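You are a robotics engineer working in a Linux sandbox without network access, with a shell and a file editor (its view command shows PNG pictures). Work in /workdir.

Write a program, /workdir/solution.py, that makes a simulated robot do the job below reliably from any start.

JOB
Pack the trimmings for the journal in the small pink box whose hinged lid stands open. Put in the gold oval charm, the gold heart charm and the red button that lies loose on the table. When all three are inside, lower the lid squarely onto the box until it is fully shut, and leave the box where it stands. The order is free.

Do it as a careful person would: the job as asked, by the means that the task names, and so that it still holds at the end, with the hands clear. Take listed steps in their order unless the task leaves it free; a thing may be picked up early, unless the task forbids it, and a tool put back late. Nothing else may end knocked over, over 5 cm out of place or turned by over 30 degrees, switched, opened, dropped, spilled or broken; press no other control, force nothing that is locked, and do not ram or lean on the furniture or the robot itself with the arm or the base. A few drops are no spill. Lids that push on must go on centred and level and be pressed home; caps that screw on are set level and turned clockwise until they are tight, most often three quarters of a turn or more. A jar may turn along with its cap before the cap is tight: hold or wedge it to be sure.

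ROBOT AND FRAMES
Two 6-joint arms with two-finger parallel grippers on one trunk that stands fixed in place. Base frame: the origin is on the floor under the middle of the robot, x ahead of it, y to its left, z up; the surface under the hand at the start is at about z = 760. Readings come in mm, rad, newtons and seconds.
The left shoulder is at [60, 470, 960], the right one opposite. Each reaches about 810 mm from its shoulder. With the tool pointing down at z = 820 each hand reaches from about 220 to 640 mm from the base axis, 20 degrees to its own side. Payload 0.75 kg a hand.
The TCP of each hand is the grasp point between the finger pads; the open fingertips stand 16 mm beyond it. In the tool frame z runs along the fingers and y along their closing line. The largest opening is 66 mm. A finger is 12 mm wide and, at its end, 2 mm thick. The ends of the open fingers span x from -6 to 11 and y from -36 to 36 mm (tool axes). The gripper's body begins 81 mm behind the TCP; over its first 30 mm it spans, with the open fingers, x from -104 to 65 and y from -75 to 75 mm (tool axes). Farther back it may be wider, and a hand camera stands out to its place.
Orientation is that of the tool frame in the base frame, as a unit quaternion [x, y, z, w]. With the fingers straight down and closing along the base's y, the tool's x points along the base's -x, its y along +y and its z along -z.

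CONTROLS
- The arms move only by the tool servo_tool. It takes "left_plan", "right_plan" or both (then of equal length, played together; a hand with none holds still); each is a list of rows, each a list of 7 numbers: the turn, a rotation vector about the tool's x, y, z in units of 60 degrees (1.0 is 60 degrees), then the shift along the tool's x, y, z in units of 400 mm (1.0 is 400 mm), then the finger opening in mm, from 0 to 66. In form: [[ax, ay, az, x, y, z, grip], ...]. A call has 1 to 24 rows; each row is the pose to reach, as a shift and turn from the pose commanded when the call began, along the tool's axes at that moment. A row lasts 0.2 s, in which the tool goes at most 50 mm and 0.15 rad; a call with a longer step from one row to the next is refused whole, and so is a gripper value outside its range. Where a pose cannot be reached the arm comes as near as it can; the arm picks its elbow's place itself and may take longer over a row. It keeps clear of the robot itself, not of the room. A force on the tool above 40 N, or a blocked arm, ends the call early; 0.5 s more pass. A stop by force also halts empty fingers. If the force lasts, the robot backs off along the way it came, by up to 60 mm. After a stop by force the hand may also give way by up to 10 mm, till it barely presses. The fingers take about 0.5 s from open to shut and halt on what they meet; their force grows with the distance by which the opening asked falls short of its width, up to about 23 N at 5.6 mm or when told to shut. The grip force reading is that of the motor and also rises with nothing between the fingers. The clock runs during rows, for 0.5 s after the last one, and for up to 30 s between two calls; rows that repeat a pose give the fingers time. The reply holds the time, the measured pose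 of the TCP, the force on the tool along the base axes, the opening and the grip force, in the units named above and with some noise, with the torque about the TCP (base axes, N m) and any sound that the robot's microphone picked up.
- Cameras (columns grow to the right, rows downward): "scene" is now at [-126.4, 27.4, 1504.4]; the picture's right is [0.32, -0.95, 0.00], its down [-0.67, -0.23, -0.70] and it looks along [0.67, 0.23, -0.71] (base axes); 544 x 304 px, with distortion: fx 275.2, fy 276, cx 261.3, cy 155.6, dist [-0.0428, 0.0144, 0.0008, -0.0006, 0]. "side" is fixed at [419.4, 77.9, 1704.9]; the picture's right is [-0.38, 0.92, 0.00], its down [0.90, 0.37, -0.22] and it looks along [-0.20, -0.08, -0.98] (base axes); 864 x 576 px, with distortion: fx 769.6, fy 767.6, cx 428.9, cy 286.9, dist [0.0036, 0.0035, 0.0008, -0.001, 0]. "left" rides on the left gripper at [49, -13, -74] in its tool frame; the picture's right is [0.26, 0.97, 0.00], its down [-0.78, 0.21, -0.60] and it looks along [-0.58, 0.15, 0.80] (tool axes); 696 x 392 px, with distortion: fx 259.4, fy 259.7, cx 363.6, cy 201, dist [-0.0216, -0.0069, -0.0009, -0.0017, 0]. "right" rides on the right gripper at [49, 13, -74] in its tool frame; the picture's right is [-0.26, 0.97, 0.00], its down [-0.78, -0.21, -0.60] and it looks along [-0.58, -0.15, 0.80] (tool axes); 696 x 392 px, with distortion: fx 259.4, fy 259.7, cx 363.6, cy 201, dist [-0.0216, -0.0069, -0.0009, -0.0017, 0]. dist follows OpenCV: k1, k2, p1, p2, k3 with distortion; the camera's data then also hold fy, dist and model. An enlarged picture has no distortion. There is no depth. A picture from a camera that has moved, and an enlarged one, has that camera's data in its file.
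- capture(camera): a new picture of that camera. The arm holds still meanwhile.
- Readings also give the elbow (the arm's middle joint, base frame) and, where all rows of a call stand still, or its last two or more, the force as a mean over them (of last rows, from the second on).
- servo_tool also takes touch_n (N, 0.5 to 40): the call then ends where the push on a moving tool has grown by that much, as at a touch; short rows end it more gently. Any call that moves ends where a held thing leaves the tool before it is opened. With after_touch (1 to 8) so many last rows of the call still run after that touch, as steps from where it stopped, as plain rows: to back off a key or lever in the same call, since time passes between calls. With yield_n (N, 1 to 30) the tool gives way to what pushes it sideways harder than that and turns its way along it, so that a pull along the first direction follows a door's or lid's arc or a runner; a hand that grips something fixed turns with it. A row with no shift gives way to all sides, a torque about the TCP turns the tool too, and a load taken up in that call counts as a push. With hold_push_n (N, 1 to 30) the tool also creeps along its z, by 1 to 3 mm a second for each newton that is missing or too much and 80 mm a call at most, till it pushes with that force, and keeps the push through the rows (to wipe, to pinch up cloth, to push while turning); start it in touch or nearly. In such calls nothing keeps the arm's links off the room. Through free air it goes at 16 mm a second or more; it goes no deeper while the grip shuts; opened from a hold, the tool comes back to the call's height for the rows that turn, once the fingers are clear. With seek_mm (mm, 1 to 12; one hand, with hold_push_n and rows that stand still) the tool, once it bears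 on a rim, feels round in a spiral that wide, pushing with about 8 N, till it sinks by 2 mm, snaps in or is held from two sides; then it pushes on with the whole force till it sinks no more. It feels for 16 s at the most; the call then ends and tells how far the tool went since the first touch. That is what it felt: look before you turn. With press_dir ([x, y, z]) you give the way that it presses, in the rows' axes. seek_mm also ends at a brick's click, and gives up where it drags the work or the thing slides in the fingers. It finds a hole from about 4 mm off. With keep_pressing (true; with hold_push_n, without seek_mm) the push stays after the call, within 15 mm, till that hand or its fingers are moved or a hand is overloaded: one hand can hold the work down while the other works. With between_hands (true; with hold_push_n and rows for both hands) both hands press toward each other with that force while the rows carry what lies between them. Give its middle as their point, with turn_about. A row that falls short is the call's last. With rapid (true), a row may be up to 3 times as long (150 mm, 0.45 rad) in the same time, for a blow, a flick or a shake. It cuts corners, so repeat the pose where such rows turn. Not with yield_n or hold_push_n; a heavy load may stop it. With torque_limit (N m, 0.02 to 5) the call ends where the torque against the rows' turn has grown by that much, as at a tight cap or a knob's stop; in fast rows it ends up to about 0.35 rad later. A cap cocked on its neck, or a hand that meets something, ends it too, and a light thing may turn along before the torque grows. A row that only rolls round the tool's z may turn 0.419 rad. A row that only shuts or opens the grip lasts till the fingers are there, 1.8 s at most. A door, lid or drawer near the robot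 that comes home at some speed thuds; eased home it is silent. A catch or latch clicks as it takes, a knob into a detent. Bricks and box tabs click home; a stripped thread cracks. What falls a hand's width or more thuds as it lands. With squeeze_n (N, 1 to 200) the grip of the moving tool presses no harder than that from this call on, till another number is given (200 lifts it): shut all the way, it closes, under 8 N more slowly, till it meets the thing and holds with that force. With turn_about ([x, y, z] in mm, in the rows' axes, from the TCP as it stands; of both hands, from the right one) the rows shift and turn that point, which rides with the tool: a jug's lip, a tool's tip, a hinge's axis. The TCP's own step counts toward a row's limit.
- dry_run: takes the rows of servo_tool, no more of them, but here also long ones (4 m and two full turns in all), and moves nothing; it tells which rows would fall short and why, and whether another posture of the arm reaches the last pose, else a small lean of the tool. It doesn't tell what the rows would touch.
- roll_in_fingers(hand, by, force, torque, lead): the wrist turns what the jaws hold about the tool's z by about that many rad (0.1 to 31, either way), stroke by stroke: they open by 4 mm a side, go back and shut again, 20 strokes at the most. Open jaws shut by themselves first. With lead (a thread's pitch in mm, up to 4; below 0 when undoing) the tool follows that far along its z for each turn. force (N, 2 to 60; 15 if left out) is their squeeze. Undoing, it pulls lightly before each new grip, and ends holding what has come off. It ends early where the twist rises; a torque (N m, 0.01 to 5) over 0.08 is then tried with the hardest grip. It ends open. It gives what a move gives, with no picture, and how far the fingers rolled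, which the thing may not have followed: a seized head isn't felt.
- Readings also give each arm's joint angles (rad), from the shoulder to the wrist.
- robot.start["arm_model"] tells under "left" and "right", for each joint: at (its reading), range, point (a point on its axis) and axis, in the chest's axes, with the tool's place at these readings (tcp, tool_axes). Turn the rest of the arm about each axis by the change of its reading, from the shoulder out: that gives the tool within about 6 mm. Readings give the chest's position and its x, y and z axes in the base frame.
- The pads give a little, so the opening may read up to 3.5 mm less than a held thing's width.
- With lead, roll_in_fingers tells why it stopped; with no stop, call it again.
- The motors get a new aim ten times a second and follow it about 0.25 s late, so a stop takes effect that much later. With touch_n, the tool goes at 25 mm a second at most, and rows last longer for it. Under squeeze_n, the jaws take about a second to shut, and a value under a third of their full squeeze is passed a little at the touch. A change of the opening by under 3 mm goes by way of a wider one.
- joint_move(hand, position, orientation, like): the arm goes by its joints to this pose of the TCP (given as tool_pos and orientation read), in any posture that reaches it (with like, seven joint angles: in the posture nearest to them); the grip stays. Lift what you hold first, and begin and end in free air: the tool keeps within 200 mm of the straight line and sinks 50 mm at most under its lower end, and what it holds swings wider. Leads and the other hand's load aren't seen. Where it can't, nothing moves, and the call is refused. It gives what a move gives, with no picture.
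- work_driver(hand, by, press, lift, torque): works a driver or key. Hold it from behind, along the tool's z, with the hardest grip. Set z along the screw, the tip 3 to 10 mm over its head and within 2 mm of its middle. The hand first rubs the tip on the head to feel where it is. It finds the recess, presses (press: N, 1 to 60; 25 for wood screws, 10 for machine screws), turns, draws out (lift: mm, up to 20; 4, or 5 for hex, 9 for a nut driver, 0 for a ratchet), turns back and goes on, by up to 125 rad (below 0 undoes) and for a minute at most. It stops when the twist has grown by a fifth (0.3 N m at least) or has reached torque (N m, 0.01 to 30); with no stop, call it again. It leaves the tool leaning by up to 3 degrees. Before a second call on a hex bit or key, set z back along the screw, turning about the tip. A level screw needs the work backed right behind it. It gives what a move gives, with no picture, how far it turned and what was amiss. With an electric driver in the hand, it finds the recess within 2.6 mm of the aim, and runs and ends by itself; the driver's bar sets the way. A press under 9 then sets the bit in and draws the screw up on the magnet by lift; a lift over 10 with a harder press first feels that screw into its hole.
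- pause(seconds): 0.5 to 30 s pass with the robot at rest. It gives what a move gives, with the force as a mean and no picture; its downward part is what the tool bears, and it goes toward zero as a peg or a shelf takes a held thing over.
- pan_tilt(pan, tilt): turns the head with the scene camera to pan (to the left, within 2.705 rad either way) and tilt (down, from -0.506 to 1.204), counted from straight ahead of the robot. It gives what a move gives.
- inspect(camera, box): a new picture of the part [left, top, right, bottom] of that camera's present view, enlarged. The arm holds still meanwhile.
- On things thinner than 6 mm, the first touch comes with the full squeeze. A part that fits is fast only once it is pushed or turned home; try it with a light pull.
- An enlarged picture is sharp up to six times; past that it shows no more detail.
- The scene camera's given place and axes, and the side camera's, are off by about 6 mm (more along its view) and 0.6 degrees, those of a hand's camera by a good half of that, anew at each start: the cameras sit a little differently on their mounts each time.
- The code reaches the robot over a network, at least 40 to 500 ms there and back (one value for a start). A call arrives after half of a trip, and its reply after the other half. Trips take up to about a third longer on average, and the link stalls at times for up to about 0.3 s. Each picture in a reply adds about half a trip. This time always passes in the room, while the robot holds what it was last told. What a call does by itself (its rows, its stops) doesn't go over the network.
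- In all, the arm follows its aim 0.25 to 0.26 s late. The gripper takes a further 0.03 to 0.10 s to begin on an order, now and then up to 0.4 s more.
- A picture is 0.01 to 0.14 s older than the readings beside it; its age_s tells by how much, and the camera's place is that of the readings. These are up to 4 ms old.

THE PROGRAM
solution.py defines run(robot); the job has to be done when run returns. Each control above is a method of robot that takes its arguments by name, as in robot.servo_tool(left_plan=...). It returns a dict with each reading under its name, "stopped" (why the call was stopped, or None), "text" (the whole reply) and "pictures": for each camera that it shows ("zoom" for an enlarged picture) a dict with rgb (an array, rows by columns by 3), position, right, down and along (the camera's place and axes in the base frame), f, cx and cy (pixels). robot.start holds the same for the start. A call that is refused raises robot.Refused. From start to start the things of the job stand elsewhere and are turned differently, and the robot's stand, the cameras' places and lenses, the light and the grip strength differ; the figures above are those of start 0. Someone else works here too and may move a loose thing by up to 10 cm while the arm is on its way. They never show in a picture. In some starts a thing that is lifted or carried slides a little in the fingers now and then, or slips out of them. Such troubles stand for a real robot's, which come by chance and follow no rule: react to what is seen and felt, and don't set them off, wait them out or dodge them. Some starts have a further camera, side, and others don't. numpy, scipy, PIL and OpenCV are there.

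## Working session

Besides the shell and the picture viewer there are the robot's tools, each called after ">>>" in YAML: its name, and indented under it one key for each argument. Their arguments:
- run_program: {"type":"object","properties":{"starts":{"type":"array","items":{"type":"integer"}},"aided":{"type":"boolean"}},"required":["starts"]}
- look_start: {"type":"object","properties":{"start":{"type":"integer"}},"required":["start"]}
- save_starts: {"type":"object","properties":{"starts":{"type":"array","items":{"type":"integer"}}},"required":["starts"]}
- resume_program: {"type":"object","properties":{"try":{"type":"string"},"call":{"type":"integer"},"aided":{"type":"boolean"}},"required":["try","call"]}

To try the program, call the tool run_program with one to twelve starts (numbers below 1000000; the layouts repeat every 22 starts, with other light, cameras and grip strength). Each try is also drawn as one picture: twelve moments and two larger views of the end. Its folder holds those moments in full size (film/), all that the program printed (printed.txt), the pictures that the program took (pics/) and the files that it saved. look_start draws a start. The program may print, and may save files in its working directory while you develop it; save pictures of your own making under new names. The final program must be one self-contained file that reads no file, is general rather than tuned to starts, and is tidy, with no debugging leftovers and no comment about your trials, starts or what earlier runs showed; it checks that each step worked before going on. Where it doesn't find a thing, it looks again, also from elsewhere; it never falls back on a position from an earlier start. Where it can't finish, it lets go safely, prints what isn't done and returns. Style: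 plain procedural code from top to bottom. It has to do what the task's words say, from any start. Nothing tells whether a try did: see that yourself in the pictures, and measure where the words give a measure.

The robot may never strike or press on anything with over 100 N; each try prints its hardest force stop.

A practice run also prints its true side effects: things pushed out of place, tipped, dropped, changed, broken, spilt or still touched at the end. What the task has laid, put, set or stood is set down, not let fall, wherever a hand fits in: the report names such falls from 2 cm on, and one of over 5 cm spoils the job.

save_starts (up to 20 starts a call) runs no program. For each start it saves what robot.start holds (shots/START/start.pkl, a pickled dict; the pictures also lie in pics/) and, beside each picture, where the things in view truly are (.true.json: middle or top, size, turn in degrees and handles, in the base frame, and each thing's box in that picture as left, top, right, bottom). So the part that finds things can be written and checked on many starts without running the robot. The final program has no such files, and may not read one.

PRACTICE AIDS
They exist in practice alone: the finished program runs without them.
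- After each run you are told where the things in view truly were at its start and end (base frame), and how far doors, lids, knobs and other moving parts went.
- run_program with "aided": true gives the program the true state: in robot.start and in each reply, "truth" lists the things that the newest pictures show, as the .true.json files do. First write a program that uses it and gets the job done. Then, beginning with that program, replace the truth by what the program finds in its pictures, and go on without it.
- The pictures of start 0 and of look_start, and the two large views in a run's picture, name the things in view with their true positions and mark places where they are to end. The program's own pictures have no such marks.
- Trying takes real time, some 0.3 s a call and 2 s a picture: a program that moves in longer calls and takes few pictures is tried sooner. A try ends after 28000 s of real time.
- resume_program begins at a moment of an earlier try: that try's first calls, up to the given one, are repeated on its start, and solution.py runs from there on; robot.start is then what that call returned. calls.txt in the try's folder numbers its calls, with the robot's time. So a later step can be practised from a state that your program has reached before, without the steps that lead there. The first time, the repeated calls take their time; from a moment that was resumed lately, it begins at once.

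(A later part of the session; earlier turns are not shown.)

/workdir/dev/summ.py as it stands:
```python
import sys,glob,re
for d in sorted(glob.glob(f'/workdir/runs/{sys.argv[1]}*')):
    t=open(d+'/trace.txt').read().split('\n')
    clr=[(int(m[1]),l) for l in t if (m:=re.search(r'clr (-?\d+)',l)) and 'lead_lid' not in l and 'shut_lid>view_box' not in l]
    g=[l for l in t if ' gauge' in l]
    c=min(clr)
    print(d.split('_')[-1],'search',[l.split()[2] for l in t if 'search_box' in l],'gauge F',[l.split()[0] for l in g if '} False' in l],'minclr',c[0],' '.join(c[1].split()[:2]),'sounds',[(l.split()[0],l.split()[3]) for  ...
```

>>> run_program:
  starts: [4,43,24,38,30,35]
  aided: true

```text
start 4: the program ran to its end; ended at 529 s after 309 calls; force stops 0; side effects: none; picture: runs/013_start4/film.png
truly, at the start (base frame, mm): oval charm middle [504.0, 213.0, 761.0], turned -29.0 degrees; box of brass charms middle [446.0, 85.0, 778.0], turned 60.0 degrees; heart charm middle [413.0, -210.0, 761.0], turned 33.0 degrees; button middle [326.0, -175.0, 762.0], turned 20.0 degrees; lid of the box of brass charms middle [394.0, 115.0, 842.0], turned to 105.0 degrees (shut 0.0, open 105.0); square acrylic block middle [552.0, -171.0, 770.0], turned -77.0 degrees; long lettering stamp middle [552.0, -171.0, 764.0], turned 103.0 degrees; ink pad lid middle [614.0, -278.0, 766.0], turned -4.0 degrees; black ink pad middle [659.0, -159.0, 771.0], turned -74.0 degrees; pink ledger card middle [615.0, 33.0, 763.0], turned -82.0 degrees
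truly, at the end (base frame, mm): oval charm middle [461.0, 85.0, 765.0], turned 53.0 degrees; box of brass charms middle [443.0, 86.0, 778.0], turned 58.0 degrees; heart charm middle [464.0, 114.0, 765.0], turned 125.0 degrees; button middle [437.0, 63.0, 766.0], turned 59.0 degrees; lid of the box of brass charms middle [447.0, 83.0, 799.0], turned to -0.0 degrees (shut 0.0, open 105.0); white tag middle [540.0, -610.0, 760.0], turned -96.0 degrees; heat tool switch middle [660.0, -621.0, 820.0], slid to 0.0 (shut 0.0, open 12.0); ink pad lid middle [614.0, -278.0, 766.0], turned -4.0 degrees; heat tool middle [660.0, -608.0, 788.0], turned -90.0 degrees; heat tool cord middle [462.0, -796.0, 765.0]; kraft backing card middle [535.0, -750.0, 760.0], turned -86.0 degrees
truly, parts that move: lid of the box of brass charms turns from 0 (shut) to 105 (open) degrees: 105 at the start, -0 to 105 on the way, -0 at the end; heat tool switch slides from 0 (shut) to 12 (open) mm: 0 at the start, 0 to 0 on the way, 0 at the end
[58] Setback: the left arm stopped short: stopped in row 8 (left hand): the held thing left the tool; the commanded pose is now the measured one
[58] Setback: the oval charm slipped out of the fingers
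[80] Setback: the oval charm slipped out of the fingers
[309] The trimmings are in the box and its lid is shut.

start 43: the program ran to its end; ended at 510 s after 297 calls; force stops 0; side effects: none; picture: runs/013_start43/film.png
truly, at the start (base frame, mm): oval charm middle [354.0, 112.0, 761.0], turned 13.0 degrees; box of brass charms middle [454.0, 82.0, 778.0], turned 104.0 degrees; heart charm middle [399.0, -130.0, 761.0], turned 9.0 degrees; button middle [266.0, -104.0, 762.0], turned 54.0 degrees; lid of the box of brass charms middle [396.0, 68.0, 842.0], turned to 105.0 degrees (shut 0.0, open 105.0); square acrylic block middle [552.0, -222.0, 770.0], turned -77.0 degrees; long lettering stamp middle [552.0, -222.0, 764.0], turned 103.0 degrees; pink ledger card middle [615.0, -17.0, 763.0], turned -82.0 degrees; No 7 number stamp middle [741.0, 278.0, 769.0], turned -80.0 degrees; 11 Janvier 1896 date stamp middle [744.0, 234.0, 769.0], turned -80.0 degrees; black ink pad middle [659.0, -209.0, 771.0], turned -74.0 degrees; scrap paper sheet middle [656.0, 22.0, 763.0], its own corners [[522.0, 169.0, 763.0], [565.0, -154.0, 763.0], [789.0, -124.0, 763.0], [746.0, 199.0, 763.0]], 100% lying open; ink pad lid middle [614.0, -328.0, 766.0], turned -4.0 degrees; Fevrier month stamp middle [767.0, 228.0, 769.0], turned -80.0 degrees
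truly, at the end (base frame, mm): oval charm middle [451.0, 57.0, 765.0], turned -67.0 degrees; box of brass charms middle [450.0, 83.0, 778.0], turned 105.0 degrees; heart charm middle [443.0, 87.0, 765.0], turned -25.0 degrees; button middle [430.0, 84.0, 768.0], turned -146.0 degrees; lid of the box of brass charms middle [454.0, 84.0, 799.0], turned to -0.0 degrees (shut 0.0, open 105.0); white tag middle [540.0, -660.0, 760.0], turned -96.0 degrees; ink pad lid middle [614.0, -328.0, 766.0], turned -4.0 degrees; manila tag middle [535.0, 755.0, 760.0], turned -82.0 degrees; square acrylic block middle [552.0, -222.0, 770.0], turned -77.0 degrees; long lettering stamp middle [552.0, -222.0, 764.0], turned 103.0 degrees; heat tool switch middle [660.0, -671.0, 820.0], slid to 0.0 (shut 0.0, open 12.0)
truly, parts that move: lid of the box of brass charms turns from 0 (shut) to 105 (open) degrees: 105 at the start, -0 to 105 on the way, -0 at the end; heat tool switch slides from 0 (shut) to 12 (open) mm: 0 at the start, 0 to 0 on the way, 0 at the end
[23] Setback: the oval charm is not where it was seen
[297] The trimmings are in the box and its lid is shut.

start 24: the program ran to its end; ended at 323 s after 168 calls; force stops 0; side effects: none; picture: runs/013_start24/film.png
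truly, at the start (base frame, mm): oval charm middle [451.0, 205.0, 761.0], turned 107.0 degrees; box of brass charms middle [375.0, -36.0, 778.0], turned -87.0 degrees; heart charm middle [455.0, -118.0, 761.0], turned -70.0 degrees; button middle [291.0, -9.0, 762.0], turned -30.0 degrees; lid of the box of brass charms middle [435.0, -33.0, 842.0], turned to 105.0 degrees (shut 0.0, open 105.0); pink ledger card middle [616.0, 33.0, 763.0], turned -82.0 degrees; scrap paper sheet middle [656.0, 72.0, 763.0], its own corners [[522.0, 219.0, 763.0], [565.0, -104.0, 763.0], [789.0, -74.0, 763.0], [746.0, 249.0, 763.0]], 100% lying open; square acrylic block middle [552.0, -172.0, 770.0], turned -77.0 degrees; long lettering stamp middle [552.0, -172.0, 764.0], turned 103.0 degrees
truly, at the end (base frame, mm): oval charm middle [390.0, -59.0, 765.0], turned 79.0 degrees; box of brass charms middle [376.0, -34.0, 778.0], turned -87.0 degrees; heart charm middle [452.0, -40.0, 761.0], turned -83.0 degrees; button middle [365.0, -61.0, 766.0], turned 151.0 degrees; lid of the box of brass charms middle [436.0, -30.0, 842.0], turned to 105.0 degrees (shut 0.0, open 105.0); white tag middle [540.0, -610.0, 760.0], turned -96.0 degrees; heat tool switch middle [660.0, -621.0, 820.0], slid to 0.0 (shut 0.0, open 12.0); ink pad lid middle [614.0, -278.0, 766.0], turned -4.0 degrees; heat tool middle [660.0, -608.0, 788.0], turned -90.0 degrees; heat tool cord middle [462.0, -796.0, 765.0]; kraft backing card middle [535.0, -750.0, 760.0], turned -86.0 degrees
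truly, parts that move: lid of the box of brass charms turns from 0 (shut) to 105 (open) degrees: 105 at the start, 105 to 105 on the way, 105 at the end; heat tool switch slides from 0 (shut) to 12 (open) mm: 0 at the start, 0 to 0 on the way, 0 at the end
[68] Setback: the heart charm is not where it was seen
[106] Setback: there is no room to get at the heart charm
[110] Setback: there is no room to get at the heart charm
[149] Setback: there is no room to get at the heart charm
[151] Setback: there is no room to get at the heart charm
[155] Setback: there is no room to get at the heart charm
[157] Setback: there is no room to get at the heart charm
[159] Setback: there is no room to get at the heart charm
[164] Setback: there is no room to get at the heart charm
[168] Not done: the heart charm is not in the box, the lid is not shut

start 38: the program ran to its end; ended at 404 s after 233 calls; force stops 0; side effects: none; picture: runs/013_start38/film.png
truly, at the start (base frame, mm): oval charm middle [484.0, 165.0, 761.0], turned -12.0 degrees; box of brass charms middle [400.0, 65.0, 778.0], turned -78.0 degrees; heart charm middle [397.0, -210.0, 761.0], turned -108.0 degrees; button middle [319.0, -87.0, 762.0], turned -1.0 degrees; lid of the box of brass charms middle [458.0, 77.0, 842.0], turned to 105.0 degrees (shut 0.0, open 105.0); pink ledger card middle [615.0, -67.0, 763.0], turned -82.0 degrees; scrap paper sheet middle [655.0, -28.0, 763.0], its own corners [[522.0, 119.0, 763.0], [565.0, -204.0, 763.0], [789.0, -174.0, 763.0], [746.0, 149.0, 763.0]], 100% lying open; square acrylic block middle [552.0, -272.0, 770.0], turned -77.0 degrees; long lettering stamp middle [552.0, -272.0, 764.0], turned 103.0 degrees
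truly, at the end (base frame, mm): oval charm middle [415.0, 45.0, 765.0], turned 94.0 degrees; box of brass charms middle [403.0, 66.0, 778.0], turned -78.0 degrees; heart charm middle [403.0, 92.0, 765.0], turned 163.0 degrees; button middle [420.0, 71.0, 766.0], turned 118.0 degrees; lid of the box of brass charms middle [400.0, 66.0, 799.0], turned to -0.0 degrees (shut 0.0, open 105.0); square acrylic block middle [552.0, -272.0, 770.0], turned -77.0 degrees; manila tag middle [535.0, 705.0, 760.0], turned -82.0 degrees; ink pad lid middle [614.0, -378.0, 766.0], turned -4.0 degrees; long lettering stamp middle [552.0, -272.0, 764.0], turned 103.0 degrees; white tag middle [540.0, -710.0, 760.0], turned -96.0 degrees
truly, parts that move: lid of the box of brass charms turns from 0 (shut) to 105 (open) degrees: 105 at the start, -0 to 105 on the way, -0 at the end
[97] Setback: the box is not as it was seen before
[233] The trimmings are in the box and its lid is shut.

start 30: the program crashed; ended at 198 s after 106 calls; force stops 0; side effects: none; picture: runs/013_start30/film.png
truly, at the start (base frame, mm): oval charm middle [340.0, 182.0, 761.0], turned 103.0 degrees; box of brass charms middle [398.0, 84.0, 778.0], turned -115.0 degrees; heart charm middle [354.0, -161.0, 761.0], turned 41.0 degrees; button middle [380.0, -25.0, 762.0], turned 65.0 degrees; lid of the box of brass charms middle [452.0, 59.0, 842.0], turned to 105.0 degrees (shut 0.0, open 105.0); square acrylic block middle [552.0, -172.0, 770.0], turned -77.0 degrees; pink ledger card middle [616.0, 33.0, 763.0], turned -82.0 degrees; long lettering stamp middle [552.0, -172.0, 764.0], turned 103.0 degrees; scrap paper sheet middle [656.0, 72.0, 763.0], its own corners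 [[522.0, 219.0, 763.0], [565.0, -104.0, 763.0], [789.0, -74.0, 763.0], [746.0, 249.0, 763.0]], 100% lying open; ink pad lid middle [614.0, -278.0, 766.0], turned -4.0 degrees; black ink pad middle [659.0, -159.0, 771.0], turned -74.0 degrees; 11 Janvier 1896 date stamp middle [744.0, 284.0, 769.0], turned -80.0 degrees; craft mat middle [749.0, 66.0, 761.0], turned -90.0 degrees; No 7 number stamp middle [741.0, 328.0, 769.0], turned -80.0 degrees
truly, at the end (base frame, mm): oval charm middle [418.0, 104.0, 765.0], turned 79.0 degrees; box of brass charms middle [398.0, 84.0, 778.0], turned -115.0 degrees; heart charm middle [397.0, 119.0, 767.0], turned 169.0 degrees; button middle [374.0, -75.0, 762.0], turned 62.0 degrees; lid of the box of brass charms middle [452.0, 59.0, 842.0], turned to 105.0 degrees (shut 0.0, open 105.0); square acrylic block middle [552.0, -172.0, 770.0], turned -77.0 degrees; long lettering stamp middle [552.0, -172.0, 764.0], turned 103.0 degrees; ink pad lid middle [614.0, -278.0, 766.0], turned -4.0 degrees; pink ledger card middle [616.0, 33.0, 763.0], turned -82.0 degrees; black ink pad middle [659.0, -159.0, 771.0], turned -74.0 degrees; scrap paper sheet middle [656.0, 72.0, 763.0], its own corners [[522.0, 219.0, 763.0], [565.0, -104.0, 763.0], [789.0, -74.0, 763.0], [746.0, 249.0, 763.0]], 100% lying open; small monogram stamp middle [728.0, -199.0, 764.0], turned -106.0 degrees
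truly, parts that move: lid of the box of brass charms turns from 0 (shut) to 105 (open) degrees: 105 at the start, 105 to 105 on the way, 105 at the end; heat tool switch slides from 0 (shut) to 12 (open) mm: 0 at the start, 0 to 0 on the way, 0 at the end
[100] Setback: the button is not where it was seen
solution.py:1434: RuntimeWarning: invalid value encountered in arccos
  def _lean(a): return round(np.degrees(np.arccos(-a[2,2])))
Traceback (most recent call last):
  File "solution.py", line 1456, in run
    try: _run(_Rob(robot))
         ~~~~^^^^^^^^^^^^^
  File "solution.py", line 1396, in run
    work_on(job, task)
    ~~~~~~~^^^^^^^^^^^
  File "solution.py", line 1367, in work_on
    pick_up(job, task)
    ~~~~~~~^^^^^^^^^^^
  File "solution.py", line 1216, in pick_up
    plans = [plan_pick(job, hand, thing) + (None,)]
             ~~~~~~~~~^^^^^^^^^^^^^^^^^^
  File "solution.py", line 1432, in g
    t=_time.time(); r=f(*a,**k); _J['dt']=_time.time()-t; after(r,*a,**k); return r
                                                          ~~~~~^^^^^^^^^^
  File "solution.py", line 1447, in <lambda>
    _spy('plan_pick',lambda r,job,hand,*a,**k:_say('   plan_pick',hand,'%.1f'%r[0],_lean(r[1]),r[2],k,'litter',litter_near(job,a[0]['at'],30)) if 'relay' not in _where() and 'plan_slide' not in _where() else 0)
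                                                                                   ~~~~~^^^^^^
  File "solution.py", line 1434, in _lean
    def _lean(a): return round(np.degrees(np.arccos(-a[2,2])))
                         ~~~~~^^^^^^^^^^^^^^^^^^^^^^^^^^^^^^^^
ValueError: cannot convert float NaN to integer

start 35: the program ran to its end; ended at 310 s after 178 calls; force stops 0; side effects: none; picture: runs/013_start35/film.png
truly, at the start (base frame, mm): oval charm middle [478.0, 232.0, 761.0], turned -25.0 degrees; box of brass charms middle [363.0, -2.0, 778.0], turned 153.0 degrees; heart charm middle [395.0, -184.0, 761.0], turned 44.0 degrees; button middle [462.0, -160.0, 762.0], turned 133.0 degrees; lid of the box of brass charms middle [336.0, -56.0, 842.0], turned to 105.0 degrees (shut 0.0, open 105.0); square acrylic block middle [552.0, -172.0, 770.0], turned -77.0 degrees; long lettering stamp middle [552.0, -172.0, 764.0], turned 103.0 degrees; ink pad lid middle [614.0, -278.0, 766.0], turned -4.0 degrees
truly, at the end (base frame, mm): oval charm middle [382.0, -26.0, 765.0], turned 166.0 degrees; box of brass charms middle [362.0, -4.0, 778.0], turned 153.0 degrees; heart charm middle [341.0, 21.0, 765.0], turned -162.0 degrees; button middle [382.0, 5.0, 766.0], turned -138.0 degrees; lid of the box of brass charms middle [364.0, 0.0, 799.0], turned to -0.0 degrees (shut 0.0, open 105.0); white tag middle [540.0, -610.0, 760.0], turned -96.0 degrees; heat tool switch middle [660.0, -621.0, 820.0], slid to 0.0 (shut 0.0, open 12.0); ink pad lid middle [614.0, -278.0, 766.0], turned -4.0 degrees; heat tool middle [660.0, -608.0, 788.0], turned -90.0 degrees; heat tool cord middle [462.0, -796.0, 765.0]; kraft backing card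 middle [535.0, -750.0, 760.0], turned -86.0 degrees
truly, parts that move: lid of the box of brass charms turns from 0 (shut) to 105 (open) degrees: 105 at the start, -0 to 105 on the way, -0 at the end; heat tool switch slides from 0 (shut) to 12 (open) mm: 0 at the start, 0 to 0 on the way, 0 at the end
[104] Setback: the button is not where it was seen
[178] The trimmings are in the box and its lid is shut.
```

```bash
cd /workdir; python dev/summ.py 013
```

```text
start24 search ['0.97'] gauge F ['[17]'] minclr 7 [139] put_down>glide sounds [] lid ['105.1'] scan 3 highcarry 0
start30 search ['0.85'] gauge F [] minclr 6 [87] put_down>glide sounds [] lid ['104.2'] scan 0 highcarry 0
start35 search ['0.93'] gauge F [] minclr 6 [138] put_down>glide sounds [] lid ['-0.8'] scan 2 highcarry 0
start38 search ['0.98', '0.96'] gauge F ['[97]'] minclr 9 [175] put_down sounds [] lid ['-0.3'] scan 0 highcarry 0
start4 search ['0.99'] gauge F [] minclr 8 [185] put_down>glide sounds [('[58]', 'in'), ('[297]', 'thud')] lid ['-0.8'] scan 0 highcarry 0
start43 search ['0.99'] gauge F [] minclr -1 [84] pick_up>slide_out>rise>glide sounds [('[284]', 'thud')] lid ['-0.5'] scan 24 highcarry 0
```

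```bash
cd /workdir && wc -l src/*.py && cat src/a_head.py src/b_motion.py
```

```text
  204 src/a_head.py
  158 src/b_motion.py
  350 src/c_vision.py
  267 src/d_plan.py
  423 src/e_steps.py
 1402 total
"""Put the two gold charms and the red button into the pink box, then lower its lid.

The head camera finds the box. Its known shape then serves as a gauge: each hand picture of it
refines both its place and the zero errors of that arm's joints. Lengths are in mm, angles in rad.
A pose is a pair (TCP position, tool axes as columns). The box's own frame has its origin on the
table under its middle, x along the hinge, y toward the hinge and z up.
"""
from functools import cache
from itertools import product

import cv2
import numpy as np
from scipy.ndimage import map_coordinates
from scipy.sparse.csgraph import dijkstra
from scipy.spatial.transform import Rotation

DEG = np.pi / 180
UP = np.array([0.0, 0.0, 1.0])
TABLE = 760.0

# The arms. The left one mirrors the right one in its three rolling joints.
HANDS = ("left", "right")
OTHER = {"left": "right", "right": "left"}
MIRROR = {"left": -1, "right": 1}
SHOULDER = {"left": np.array([60.0, 470, 960]), "right": np.array([60.0, -470, 960])}
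UPPER_ARM, FOREARM, HAND_LENGTH, CRANK = 305.9, 300.0, 199.7, 0.1961
JOINT_LOW = np.array([-2.6, -1.2, 0.50, -1.9, 0.30, -2.9])
JOINT_HIGH = np.array([2.6, 1.16, 2.80, 1.9, 2.05, 2.9])
PLATFORM = np.array([[-400.0, -640, 700], [178, 640, 835]])

# The gripper, in the tool frame. A finger section is (z, x from, x to, y from, y to), with y
# counted outward from half the opening; the edges are those that the hand camera sees in outline.
TIP = np.array([3.0, 0, 16])
TIPS_TOGETHER = 4
FINGER = np.array([(16, -2, 9, 0, 2), (-23, -16, 17, 3, 19), (-33, -20, 23, 4, 22), (-42, -24, 29, 4, 23),
                   (-50, -26, 31, 4, 23), (-62, -26, 30, 4, 23), (-78, -26, 30, 4, 23)], float)
FINGER_EDGES = [((14.9, 15.5, -15), (8.6, 2.05, 16), 14), ((8.6, 0, 16), (-1.1, 0, 16), 5),
                ((-1.1, 0, 16), (-19.6, 5.1, -35), 18)]
CAMERA = {"left": np.array([48.7, -12.9, -74.2]), "right": np.array([48.7, 12.9, -74.2])}
GRIPPER_BODY = [((-35, -76, -108), (36, 76, -75)), ((30, -28, -96), (68, 28, -70)),
                ((-116, -30, -145), (-30, 30, -102)), ((-34, -36, -240), (34, 36, -108))]

# The box and its lid (as it lies when shut), as lowest and highest corners in the box's frame.
BODY = np.array([[-60, -42.5, 0], [60, 42.5, 35.5]])
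LID = np.array([[-60, -50.5, 36.5], [60, 42.7, 41.5]])
HINGE = np.array([0, 44.5, 36])
WALL = 4.0
WALLS = np.array([[BODY[0], (-56, 42.5, 35.5)], [BODY[0], (60, -38.5, 35.5)],
                  [(56, -42.5, 0), BODY[1]], [(-60, 38.5, 0), BODY[1]]])
LID_LENGTH = 95.0
LID_OPEN, LID_FALLS, LID_SHUT = 105 * DEG, 58 * DEG, 2.5 * DEG

# The trimmings: colour, length and width of the ellipse that matches the outline, and the outline's waviness.
TRIMMINGS = {"oval charm": ("gold", (27.7, 18.5), 0.01), "heart charm": ("gold", (25.3, 20.2), 0.135),
             "button": ("red", (21.7, 20.8), 0.02)}
THICK = 3.0

# Heights over the table: for looking, for free travel, and for a carried thing, which stays low in case it slips.
LOOK_HEIGHT, SAFE_HEIGHT, OVER_RIM, OVER_TABLE = 165, 150, 44, 18

# Costs of plans: of sliding a thing out first, of handing it on by way of the table, and of a plan too tight to try.
SLIDE_COST, RELAY_COST, TOO_TIGHT = 3, 10, 45
MOST_SETBACKS = 9

# Places in the vector of estimates: joint zero errors, the box (x, y, z, yaw) and the lid's angle.
ZEROS = {"left": slice(0, 6), "right": slice(6, 12)}
BOX = slice(12, 17)
ZERO_SPREAD = np.array([0.8, 0.6, 0.8, 2.6, 1.6, 2.6]) * DEG


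class Setback(Exception):
    """A step did not work out; the caller looks again and retries."""


# ---------------------------------------------------------------- geometry

def turned(axes, angles):
    return Rotation.from_euler(axes, angles).as_matrix()


def spun(vector):
    return Rotation.from_rotvec(vector).as_matrix()


def length(vectors):
    return np.linalg.norm(vectors, axis=-1)


def lattice(*axes):
    return np.array(list(product(*axes)), float)


def ring(middle, radius, count=8):
    angles = np.arange(count) * 2 * np.pi / count
    return middle + radius * np.c_[np.cos(angles), np.sin(angles), np.zeros(count)]


def forward(hand, q):
    """The pose at these joint angles."""
    m = MIRROR[hand]
    upper, fore = turned("ZY", [[m * q[0], q[1] + CRANK], [m * q[0], q[1] + q[2]]])
    axes = fore @ turned("ZYZ", [m * q[3], q[4], m * q[5]])
    return SHOULDER[hand] + UPPER_ARM * upper[:, 2] + FOREARM * fore[:, 2] + HAND_LENGTH * axes[:, 2], axes


def inverse(hand, pose):
    """Joint angles for a pose or a stack of poses; out of reach, the elbow comes out straight."""
    at, axes = pose
    m = MIRROR[hand]
    x, y, z = (at - HAND_LENGTH * axes[..., 2] - SHOULDER[hand]).T
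    heading = np.arctan2(y, x)
    cosine = (x * x + y * y + z * z - UPPER_ARM ** 2 - FOREARM ** 2) / (2 * UPPER_ARM * FOREARM)
    bend = np.arccos(np.clip(cosine, -1, 1))
    lean = np.arctan2(np.hypot(x, y), z) - np.arctan2(FOREARM * np.sin(bend), UPPER_ARM + FOREARM * np.cos(bend))
    w = np.swapaxes(turned("ZY", np.stack([heading, lean + bend], -1)), -1, -2) @ axes
    return np.stack([m * heading, lean - CRANK, bend + CRANK, m * np.arctan2(w[..., 1, 2], w[..., 0, 2]),
                     np.arccos(np.clip(w[..., 2, 2], -1, 1)), m * np.arctan2(w[..., 2, 1], -w[..., 2, 0])], -1)


def in_range(q, slack=0.0):
    slack = slack * np.array([1, 0.3, 1, 1, 1, 1])
    return np.all((q > JOINT_LOW - slack) & (q < JOINT_HIGH + slack), axis=-1)


def tip_of(pose):
    return pose[0] + pose[1] @ TIP


def tip_at(point, axes):
    return point - axes @ TIP, axes


def backed(pose, rise):
    """The pose drawn back along the fingers till it is that much higher."""
    at, axes = pose
    return at + axes[..., 2] * rise / axes[..., 2:, 2], axes


def box_axes(box):
    c, s = np.cos(box[3]), np.sin(box[3])
    return np.array([[c, -s, 0], [s, c, 0], [0, 0, 1]])


def to_box(box, points):
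    return (points - box[:3]) @ box_axes(box)


def from_box(box, points):
    return points @ box_axes(box).T + box[:3]


def rebased(pose, old_box, new_box):
    """A pose that was planned for one place of the box, carried over to another."""
    return from_box(new_box, to_box(old_box, pose[0])), box_axes(new_box) @ box_axes(old_box).T @ pose[1]


def swung(points, angle):
    """Points in the box's frame, carried along with the lid as it opens by that angle."""
    c, s = np.cos(angle), np.sin(angle)
    return (points - HINGE) @ np.array([[1, 0, 0], [0, c, -s], [0, s, c]]) + HINGE


def over_floor(box, point):
    return bool(np.all(np.abs(to_box(box, point)[:2]) < BODY[1, :2] - WALL))


def gap_to(points, low, high):
    return length(np.maximum(np.maximum(low - points, points - high), 0))


@cache
def gripper_points(opening):
    """Points on the gripper's skin, in the tool frame."""
    points = []
    for z in np.arange(FINGER[0, 0], FINGER[-1, 0], -5):
        x0, x1, y0, y1 = [np.interp(-z, -FINGER[:, 0], FINGER[:, k]) for k in range(1, 5)]
        ys = np.array([y0, y1]) + opening / 2
        points.append(lattice(np.linspace(x0, x1, int((x1 - x0) / 10) + 2), np.r_[ys, -ys], [z]))
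    for low, high in GRIPPER_BODY:
        block = lattice(*[np.linspace(a, b, int((b - a) / 14) + 2) for a, b in zip(low, high)])
        points.append(block[np.any((block == low) | (block == high), axis=1)])
    return np.vstack(points)


def clearance(box, pose, skin, avoid=()):
    """The gripper's least distance from the box, the robot's platform, the desk's litter and places to avoid."""
    world = skin @ pose[1].T + pose[0]
    points = to_box(box, world)
    gaps = [gap_to(world, *PLATFORM) - 15, np.where(skin[:, 2] < -60, points[:, 2] - 20, np.inf),
            gap_to(swung(points, -box[4]), *LID)] + [gap_to(points, *wall) for wall in WALLS]
    for place in avoid:
        offset = world - place
        gaps.append(np.hypot(np.maximum(length(offset[:, :2]) - 11, 0), np.maximum(offset[:, 2], 0)))
    return float(np.min(np.min(gaps, axis=0) - 0.02 * (TIP[2] - skin[:, 2])))


def in_sight(box, eye, points):
    """Whether the lines from an eye to these points pass clear of the box's walls and lid."""
    clear = True
    for (low, high), angle in zip([LID, *WALLS], [box[4], 0, 0, 0, 0]):
        a, b = swung(to_box(box, eye), -angle), swung(to_box(box, points), -angle)
        t0, t1 = (low - a) / (b - a + 1e-9), (high - a) / (b - a + 1e-9)
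        clear = clear & (np.minimum(t0, t1).max(axis=-1) > np.minimum(np.maximum(t0, t1).min(axis=-1), 1))
    return clear
# ---------------------------------------------------------------- moving the arms

def read_pose(job, hand):
    reading = job["reading"]
    return np.array(reading[hand + "_tool_pos"], float), Rotation.from_quat(reading[hand + "_orientation"]).as_matrix()


def joints(job, hand):
    """The arm's joint angles, corrected for their zero errors."""
    return inverse(hand, read_pose(job, hand)) + job["est"][ZEROS[hand]]


def pose_now(job, hand):
    return forward(hand, joints(job, hand))


def height_of(job, pose):
    return tip_of(pose)[2] - job["est"][BOX][2]


def upward_force(job, hand):
    return job["reading"][hand + "_force"][2]


def holds_thing(job, hand):
    return job["grip"][hand] == 0 and 10 < job["reading"][hand + "_grip_width"] < 32


def command(job, hand, aims, grips):
    """Send commanded poses and openings, cut into steps that a row may take."""
    steps, (at, axes) = [], job["aim"][hand]
    for (next_at, next_axes), grip in zip(aims, grips):
        turn = Rotation.from_matrix(axes.T @ next_axes).as_rotvec()
        count = int(max(length(next_at - at) / 48, length(turn) / 0.145)) + 1
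        steps += [(at + (next_at - at) * t, axes @ spun(turn * t), grip) for t in np.arange(1, count + 1) / count]
        at, axes = next_at, next_axes
    while steps:
        part, steps = steps[:20], steps[20:]
        at, axes = job["aim"][hand]
        rows = [np.r_[Rotation.from_matrix(axes.T @ a).as_rotvec() / (60 * DEG), (p - at) @ axes / 400, g].tolist()
                for p, a, g in part]
        reply = job["reading"] = job["robot"].servo_tool(**{hand + "_plan": rows})
        job["aim"][hand], job["grip"][hand] = part[-1][:2], part[-1][2]
        if reply["stopped"] or "out of reach" in reply["text"]:
            job["aim"][hand] = read_pose(job, hand)
            job["way"][hand] = np.zeros(6)
            raise Setback(f"the {hand} arm stopped short: {reply['stopped'] or 'out of reach'}")


def friction_lead(q, way):
    """How far each joint's command has to lead it, to keep it moving this way against friction and weight."""
    reach = (UPPER_ARM * np.sin(q[1] + CRANK) + FOREARM * np.sin(q[1] + q[2])) / 500 - 1
    sag = np.array([0, -13 - 36 * reach, 2 + 15 * reach, 0, -3, 0])
    friction = np.array([2.5, 19 + 8 * reach, 7, 2, 4, 3.5])
    return (sag + friction * way) / 1000


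def follow(job, hand, poses, grips=None):
    """Lead the hand through these poses, one to a row, starting from where it has truly got to."""
    zeros = job["est"][ZEROS[hand]]
    q, way = joints(job, hand), job["way"][hand]
    surplus = inverse(hand, job["aim"][hand]) + zeros - q - friction_lead(q, way)
    grips = list(np.broadcast_to(job["grip"][hand] if grips is None else grips, len(poses)))
    aims = []
    for pose in poses:
        goal = inverse(hand, pose)
        turns_back = (np.abs(goal - q) > 0.001) & (np.sign(goal - q) != way)
        way = np.where(turns_back, np.sign(goal - q), way)
        surplus = np.where(turns_back, 0, surplus)
        aims.append(forward(hand, goal - zeros + friction_lead(goal, way) + surplus))
        q = goal
    job["way"][hand] = way
    command(job, hand, aims + aims[-1:] * 2, grips + grips[-1:] * 2)


def straight(start, goal, step):
    turn = Rotation.from_matrix(start[1].T @ goal[1]).as_rotvec()
    count = int(max(length(goal[0] - start[0]), 200 * length(turn)) / step) + 1
    return [(start[0] + (goal[0] - start[0]) * t, start[1] @ spun(turn * t)) for t in np.arange(1, count + 1) / count]


def sweep(hand, start, goal):
    """Poses evenly spaced in the joints, lifted where the fingertips would sag on the way."""
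    q0, q1 = inverse(hand, start), inverse(hand, goal)
    count = int(np.max(np.abs(q1 - q0) / [0.06, 0.07, 0.1, 0.12, 0.1, 0.12])) + 1
    poses = []
    for t in np.arange(1, count + 1) / count:
        pose = forward(hand, q0 + (q1 - q0) * t)
        sag = (1 - t) * tip_of(start)[2] + t * tip_of(goal)[2] - tip_of(pose)[2]
        poses.append(backed(pose, max(sag, 0)))
    return poses


def glide(job, hand, goal, step=12, grip=None):
    follow(job, hand, straight(pose_now(job, hand), goal, step), grip)


def set_grip(job, hand, opening):
    command(job, hand, [job["aim"][hand]] * 3, [opening] * 3)


def rise(job, hand, height):
    """Draw the hand back along its fingers till their tips are that high over the table, or as high as it reaches."""
    start = pose_now(job, hand)
    goals = [backed(start, by) for by in np.arange(height - height_of(job, start), 0, -10)]
    goal = next((pose for pose in goals if in_range(inverse(hand, pose), 0.12)), start)
    for _ in range(2):
        if pose_now(job, hand)[0][2] < goal[0][2] - 5:
            glide(job, hand, goal, 15)


def travel(job, hand, goal, grip=None):
    """Go to a pose in free air, crossing at the least height that clears the box."""
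    skin = gripper_points(max(job["reading"][hand + "_grip_width"], grip or 0))
    start = pose_now(job, hand)
    for height in range(SAFE_HEIGHT, 260, 15):
        ends = [backed(pose, max(height - height_of(job, pose), 0)) for pose in (start, goal)]
        if all(clearance(job["est"][BOX], pose, skin) > 14 for pose in [ends[0]] + sweep(hand, *ends)):
            rise(job, hand, height)
            follow(job, hand, sweep(hand, pose_now(job, hand), ends[1]), grip)
            if height > height_of(job, goal) + 1:
                glide(job, hand, goal, 15)
            return
    raise Setback(f"the {hand} hand has no clear way")


def park(job, hand, outward=55 * DEG):
    """Fold the arm up to its own side of the box, clear of the other arm and of the head camera's view."""
    dx, dy = (job["est"][BOX][:3] - SHOULDER[hand])[:2]
    waist = np.clip(MIRROR[hand] * np.arctan2(dy, dx) - outward, -1.7, 0)
    q = np.array([waist, -0.3, 1.95, 0, np.pi - 1.65, 0])
    if np.max(np.abs(joints(job, hand) - q)) > 0.2:
        rise(job, hand, 170)
        follow(job, hand, sweep(hand, pose_now(job, hand), forward(hand, q)))


def nudge(job, hand, shift):
    at, axes = job["aim"][hand]
    command(job, hand, [(at + shift, axes)] * 2, [job["grip"][hand]] * 2)


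def touch_down(job, hand):
    """Sink in small steps till the hand no longer follows and the force rises, then ease off to a light touch."""
    floor, friction = read_pose(job, hand)[0][2] - 18, 0
    for _ in range(20):
        before = read_pose(job, hand)[0][2]
        nudge(job, hand, (-1.5 if upward_force(job, hand) > 2 else -3) * UP)
        height = read_pose(job, hand)[0][2]
        if before - height > 0.8:
            friction = min(upward_force(job, hand), 9)
        elif upward_force(job, hand) > max(friction + 2, 8.5):
            for _ in range(3):
                if upward_force(job, hand) > 5:
                    nudge(job, hand, (upward_force(job, hand) - 1) / 3 * UP)
            return
        if height < floor:
            break
    raise Setback("the fingertips felt nothing under them")
```

```bash
cd /workdir && cat src/d_plan.py
```

```text
# ---------------------------------------------------------------- choosing poses

def crowding(gap):
    return (max(16 - gap, 0) / 3.5) ** 2 + 12 * max(3 - gap, 0)


def strain(q):
    """The cost of postures: infinite out of the joints' ranges, high near a stretched elbow or a straight wrist."""
    cost = (np.maximum(0.9 - q[..., 2], 0) / 0.2) ** 2 + (np.maximum(0.6 - q[..., 4], 0) / 0.2) ** 2
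    return np.where(in_range(q), cost + 0.04 * q[..., 5] ** 2, np.inf)


def cheapest(costs, extra_cost):
    """The least total of cost and extra cost, and its index; the extra is worked out only where it can matter."""
    best = (np.inf, 0)
    for k in np.argsort(costs):
        if costs[k] >= 0.85 * best[0]:
            break
        best = min(best, (costs[k] + extra_cost(k), k))
    return best


def leaning(angles):
    """Tool axes with the fingers down, after leans about x and y and a turn about the fingers, in degrees."""
    return turned("XYZ", (angles + [0, 180, 0]) * DEG)


def likeness(q, postures):
    """How much postures are like the given ones: about 1 for each that is the same."""
    spread = np.array([0.3, 0.3, 0.4, 0.5, 0.5, 1.2])
    return sum(np.exp(-np.sum(((q - posture) / spread) ** 2, axis=-1) / 2) for posture in postures)


def hidden(job, hand, pose, points):
    """The share of these points that the hand camera would not see from a pose."""
    lens = job["lens"][hand]
    free = sample(lens["free"], project(lens, (points - pose[0]) @ pose[1]))
    return 1 - np.mean(free * in_sight(job["est"][BOX], pose[0] + pose[1] @ lens["at"], points))


def plan_look(job, hand, points, unlike=()):
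    """The cost and pose of a safe view of these points, in a posture unlike the given ones and those that failed."""
    box = job["est"][BOX]
    middle = (points.min(axis=0) + points.max(axis=0)) / 2
    options = lattice(range(-30, 31, 15), range(-30, 31, 15), range(0, 360, 30), (5, -20), (-50, 0, 50), TIP[2:])
    axes = leaning(options[:, :3])
    at = backed((middle - np.einsum("nij,nj->ni", axes, options[:, 3:]), axes), box[2] + LOOK_HEIGHT - middle[2])[0]
    q = inverse(hand, (at, axes))
    costs = (3 * strain(q) + 15 * (1 + axes[:, 2, 2]) + length(options[:, 3:] - TIP) / 40
             + 0.3 * length(q - joints(job, hand)) + 8 * likeness(q, [*unlike, *job["failed"][hand]]))
    cost, k = cheapest(costs, lambda k: (20 * hidden(job, hand, (at[k], axes[k]), points)
                                         + crowding(clearance(box, (at[k], axes[k]), gripper_points(66)) - 12)))
    return cost, (at[k], axes[k])


def grasps(job, thing, axes):
    """For a stack of tool axes: TCP positions that set the fingertips on the table to either side of a thing,
    its width between them, and how far the two points of contact are from facing each other."""
    closing = axes[:, :2, 1]
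    along = thing["outline"] @ closing.T
    weights = [np.exp((side - side.max(axis=0)) / 0.7) for side in (along, -along)]
    one, other = [w.T @ thing["outline"] / w.sum(axis=0)[:, None] for w in weights]
    middle = np.c_[thing["at"][:2] + (one + other) / 2, np.full(len(axes), job["est"][BOX][2])]
    low_corner = axes @ TIP - axes[:, :, 0] * np.clip(15 * axes[:, 2:, 0], -4.5, 4.5)
    return middle - low_corner, np.ptp(along, axis=0), np.sum((one - other) * closing[:, ::-1] * [1, -1], axis=1)


def grasp_pose(job, thing, axes):
    return grasps(job, thing, axes[None])[0][0], axes


def other_places(job, thing):
    return [other["at"] for other in job["things"].values() if length(other["at"] - thing["at"]) > 15]


def litter_near(job, place, radius):
    return min(np.sum(length(job["litter"] - place) < radius), 15)


def plan_pick(job, hand, thing, sliding=False):
    """The cost, tool axes and opening of the best way down to a thing on the table, to pinch it or to slide it.
    To get hold of so thin an edge, the fingers have to stand nearly upright, and both on the bare table."""
    box, avoid = job["est"][BOX], other_places(job, thing)
    if sliding:
        options = lattice(range(0, 360, 20), range(-56, 57, 8), [20])
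    else:
        options = lattice(range(0, 360, 10), range(-20, 21, 5), (20, 10))
    axes = turned("ZY", (options[:, :2] + [0, 180]) * DEG)
    at, widths, skews = grasps(job, thing, axes)
    openings = np.round(widths + options[:, 2])
    q = inverse(hand, (at, axes))
    costs = strain(q) + 3 * likeness(q, job["failed"][hand])
    if sliding:
        costs += SLIDE_COST + (options[:, 1] / 25) ** 2
    else:
        costs += (options[:, 1] / 7) ** 2 + (skews / 2.5) ** 2 + widths - widths.min() + (20 - options[:, 2]) / 2
        costs += litter_near(job, thing["at"], 30) + sum(8 * (length(miss - thing["at"]) < 25) for miss in job["misses"])
    costs[~in_range(inverse(hand, backed((at, axes), SAFE_HEIGHT)), 0.1)] = np.inf

    def extra_cost(k):
        poses = [backed((at[k], axes[k]), height) for height in (0, 25, 50, 80, 120)]
        skins = [gripper_points(TIPS_TOGETHER if sliding else openings[k])] + [gripper_points(openings[k])] * 4
        gap = min(clearance(box, pose, skin, avoid) for pose, skin in zip(poses, skins))
        return crowding(gap) + 20 * max(hidden(job, hand, pose, ring(thing["at"], 14)) for pose in poses[:4])
    cost, k = cheapest(costs, extra_cost)
    return cost, axes[k], openings[k]


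def onward_cost(job, hand):
    """The cost of bringing what that hand holds into the box, if need be by handing it on."""
    return min(job["access"][hand], RELAY_COST + job["access"][OTHER[hand]])


def choose_hand(job, thing):
    def cost(hand):
        if over_floor(job["est"][BOX], thing["at"]):
            return job["access"][hand]
        sliding = SLIDE_COST + plan_pick(job, hand, thing, sliding=True)[0]
        return min(plan_pick(job, hand, thing)[0], sliding) + onward_cost(job, hand)
    return min(HANDS, key=lambda hand: (cost(hand), length(thing["at"] - SHOULDER[hand])))


def plan_slide(job, hand, thing):
    """The cost, tool axes, opening and shift with which the fingertips best draw a thing out to where it can be
    picked up; the cost includes that of the picking."""
    first_cost, axes, opening = plan_pick(job, hand, thing, sliding=True)
    at = grasp_pose(job, thing, axes)[0] + THICK * UP
    skin = np.vstack([gripper_points(TIPS_TOGETHER), (ring(thing["at"], 12) - at) @ axes])
    shifts, parts = np.vstack([ring(0, 50, 12), ring(0, 85, 12)]), np.linspace(0.25, 1, 4)
    costs = strain(inverse(hand, (at + shifts, axes))) + length(shifts) / 60
    for k, shift in enumerate(shifts):
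        costs[k] += min([60] + [length(thing["at"] + shift - spot) for spot in job["bare"]]) / 30
        costs[k] += sum(litter_near(job, thing["at"] + shift * t, 16) for t in parts)

    def extra_cost(k):
        gaps = [clearance(job["est"][BOX], (at + shifts[k] * t, axes), skin, other_places(job, thing)) for t in parts]
        if min(gaps) < 2:
            return np.inf
        moved = dict(thing, at=thing["at"] + shifts[k])
        return crowding(min(gaps)) + min(plan_pick(job, taker, moved)[0] + onward_cost(job, taker) for taker in HANDS)
    cost, k = cheapest(costs, extra_cost)
    return first_cost + cost - onward_cost(job, hand), axes, opening, shifts[k]


def plan_drop(job, hand, load, opening, spots):
    """The cost and pose of the best way to set a thing down near one of these spots, sought from coarse to fine.
    The ends of the box are filled first. load is the thing's rim in the tool frame."""
    box, skin = job["est"][BOX], np.vstack([gripper_points(opening), load])
    options = np.array([np.r_[spot, angles] for spot in spots
                        for angles in lattice(range(-36, 37, 12), range(-36, 37, 12), range(0, 360, 30))])
    for scale in (1, 0.5, 0.5, 0):
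        axes = leaning(options[:, 3:])
        heights = -np.min((skin[skin[:, 2] > 0] - TIP) @ axes[:, 2].T, axis=0)
        at = tip_at(options[:, :3] + np.outer(heights, UP), axes)[0]
        fall = options[:, 2] - spots[0][2]
        costs = strain(inverse(hand, (at, axes))) + ((heights + fall) / 6) ** 2 + fall / 3
        costs += np.maximum(28 - np.abs(to_box(box, options[:, :3])[:, 0]), 0) / 3 * (len(job["packed"]) < 2)
        for thing in job["things"].values():
            costs += np.minimum((np.maximum(32 - length(options[:, :2] - thing["at"][:2]), 0) / 4) ** 2, 10)
        costs[(fall < -0.1) | ~in_range(inverse(hand, backed((at, axes), SAFE_HEIGHT)), 0.1)] = np.inf
        cost, k = cheapest(costs, lambda k: crowding(
            min(clearance(box, backed((at[k], axes[k]), height), skin) for height in (0, 28))))
        options = options[k] + scale * lattice(*[(-1, 0, 1)] * 6) * [6, 6, 4, 5, 5, 12]
    return cost, (at[k], axes[k])


def floor_spots(box):
    return from_box(box, lattice((-30, 0, 30), (-14, 8), [WALL]))


def relay_spots(job, hand):
    """Bare places on the table from which that hand could best pick a thing up."""
    spots = [spot for spot in job["bare"] if all(length(spot - other["at"]) > 55 for other in job["things"].values())]
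    costs = [plan_pick(job, hand, {"at": spot, "outline": ring(0, 11, 36)[:, :2]})[0] for spot in spots]
    return [spot for spot, cost in zip(spots, costs) if cost < min(min(costs) + 2, RELAY_COST)]


def plan_carry(job, hand, goal, load):
    """Poses that bring a held thing to a goal pose, low over the table and round the lid, if there is such a way.
    It is the shortest one through scattered waypoints; a leg is checked once it is part of the best way so far."""
    box = job["est"][BOX]
    skin = np.vstack([gripper_points(round(job["reading"][hand + "_grip_width"])), load])

    def carried(point, axes):
        height = np.interp(gap_to(to_box(box, point)[:2], *BODY[:, :2]), (35, 85), (OVER_RIM, OVER_TABLE))
        return tip_at(np.r_[point[:2], box[2] + height - np.min((load - TIP) @ axes[2])], axes)

    def room(pose):
        return clearance(box, pose, skin) if in_range(inverse(hand, pose), 0.1) else -np.inf

    draws = np.random.default_rng(0).uniform(-1, 1, (600, 6)) * [210, 210, 0, 28, 28, 180]
    stops = [carried(box[:3] + draw[:3], leaning(draw[3:])) for draw in draws]
    stops = [pose_now(job, hand), goal] + [pose for pose in stops if room(pose) > 7][:150]
    tips, q = np.array([tip_of(pose) for pose in stops]), np.array([inverse(hand, pose) for pose in stops])
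    rows = np.ceil(np.maximum(length(tips[:, None] - tips) / 14, np.abs(q[:, None] - q).max(axis=2) / 0.12))

    @cache
    def leg(i, j):
        poses, least = [], np.clip(min(room(stops[i]), room(stops[j])) - 2, 0, 6.5)
        for t in np.arange(1, rows[i, j] + 1) / rows[i, j]:
            poses.append(carried(tips[i] + (tips[j] - tips[i]) * t, forward(hand, q[i] + (q[j] - q[i]) * t)[1]))
            if room(poses[-1]) < least:
                return []
        return poses

    costs = rows + 3
    for _ in range(1500):
        onward = dijkstra(costs.T, indices=1, return_predecessors=True)[1]
        path, i = [], 0
        while onward[i] >= 0 and leg(i, onward[i]):
            path, i = path + leg(i, onward[i]), onward[i]
        if onward[i] < 0:
            return path
        costs[i, onward[i]] = np.inf
    return []


def lid_stages(start_angle, first_lean, last_lean):
    """How the fingers lead the lid down, its edge loosely between them: the back one tips it over, the front one
    bears it down to the rim and then slips out from under the overhang. Each row holds the front fingertip's angle
    and radius about the hinge, the lean of the fingers toward the box's front, and their opening."""
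    stages = []
    for angle in np.linspace(start_angle, LID_FALLS, 13):
        lean = np.interp(angle, (LID_FALLS, LID_OPEN), (last_lean, first_lean))
        slant = np.pi / 2 - lean - angle
        slack = np.interp(start_angle - angle, (0, 12 * DEG), (24, 8))
        tips = LID_LENGTH * np.cos(slant) - 17
        sides = (-LID_LENGTH * np.sin(slant), -tips * np.tan(slant))
        front = min(sides) - slack / 2
        stages.append((np.pi / 2 - lean + np.arctan2(front, tips), np.hypot(front, tips), lean,
                       np.ptp(sides) + 5.5 / np.cos(slant) + slack))
    lowest = max(11 - 64 * np.sin(last_lean), -14) / 90
    for angle in np.r_[np.linspace(stages[-1][0], 8 * DEG, 17)[1:], np.linspace(7 * DEG, lowest, 32)]:
        stages.append((angle, np.interp(angle / DEG, (-9, -3, 2, 30), (91.5, 90, 90, 78)), last_lean,
                       np.interp(angle / DEG, (36, 50), (64, 24))))
    stages += [(lowest, radius, last_lean, 64) for radius in (*range(92, 98), 100, 104)]
    return np.array(stages)


def lid_poses(box, stages, side_lean, flip, along):
    """The poses for these stages, with the hand leaning to the side, turned half round or not, and placed along the
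    hinge as given."""
    angle, radius, lean, opening = stages.T
    front = np.c_[0 * angle + along, -radius * np.cos(angle), radius * np.sin(angle) + 5 * abs(np.sin(side_lean))]
    middle = HINGE + front + opening[:, None] / 2 * np.c_[0 * lean, np.cos(lean), np.sin(lean)]
    axes = box_axes(box) @ turned("XYZ", lattice(lean, [np.pi + side_lean], [flip]))
    return tip_at(from_box(box, middle), axes)


def plan_lid(job, hand):
    """The cost of the best way to lower the lid, and its settings for lid_stages and lid_poses."""
    box, skin = job["est"][BOX], gripper_points(40)
    body = skin[skin[:, 2] < -60]
    options = lattice((0, 15, 30), range(10, 36, 5), range(-40, 41, 10), (0, 180), (-36, -18, 0, 18, 36))
    costs = np.sum(((options - [0, 25, 0, 0, 0]) / [25, 7, 22, np.inf, 30]) ** 2, axis=1)
    options[:, :4] *= DEG

    def extra_cost(k):
        stages = lid_stages(box[4], *options[k, :2])
        at, axes = lid_poses(box, stages, *options[k, 2:])
        cost = max(strain(inverse(hand, (at, axes))).max(), strain(inverse(hand, backed((at[0], axes[0]), 50))))
        if cost == np.inf:
            return cost
        return cost + crowding(min(clearance(np.r_[box[:4], stages[j, 0] + 8 * DEG], (at[j], axes[j]), body)
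                                   for j in range(0, len(stages), 8)))
    cost, k = cheapest(costs, extra_cost)
    return cost, options[k]
```

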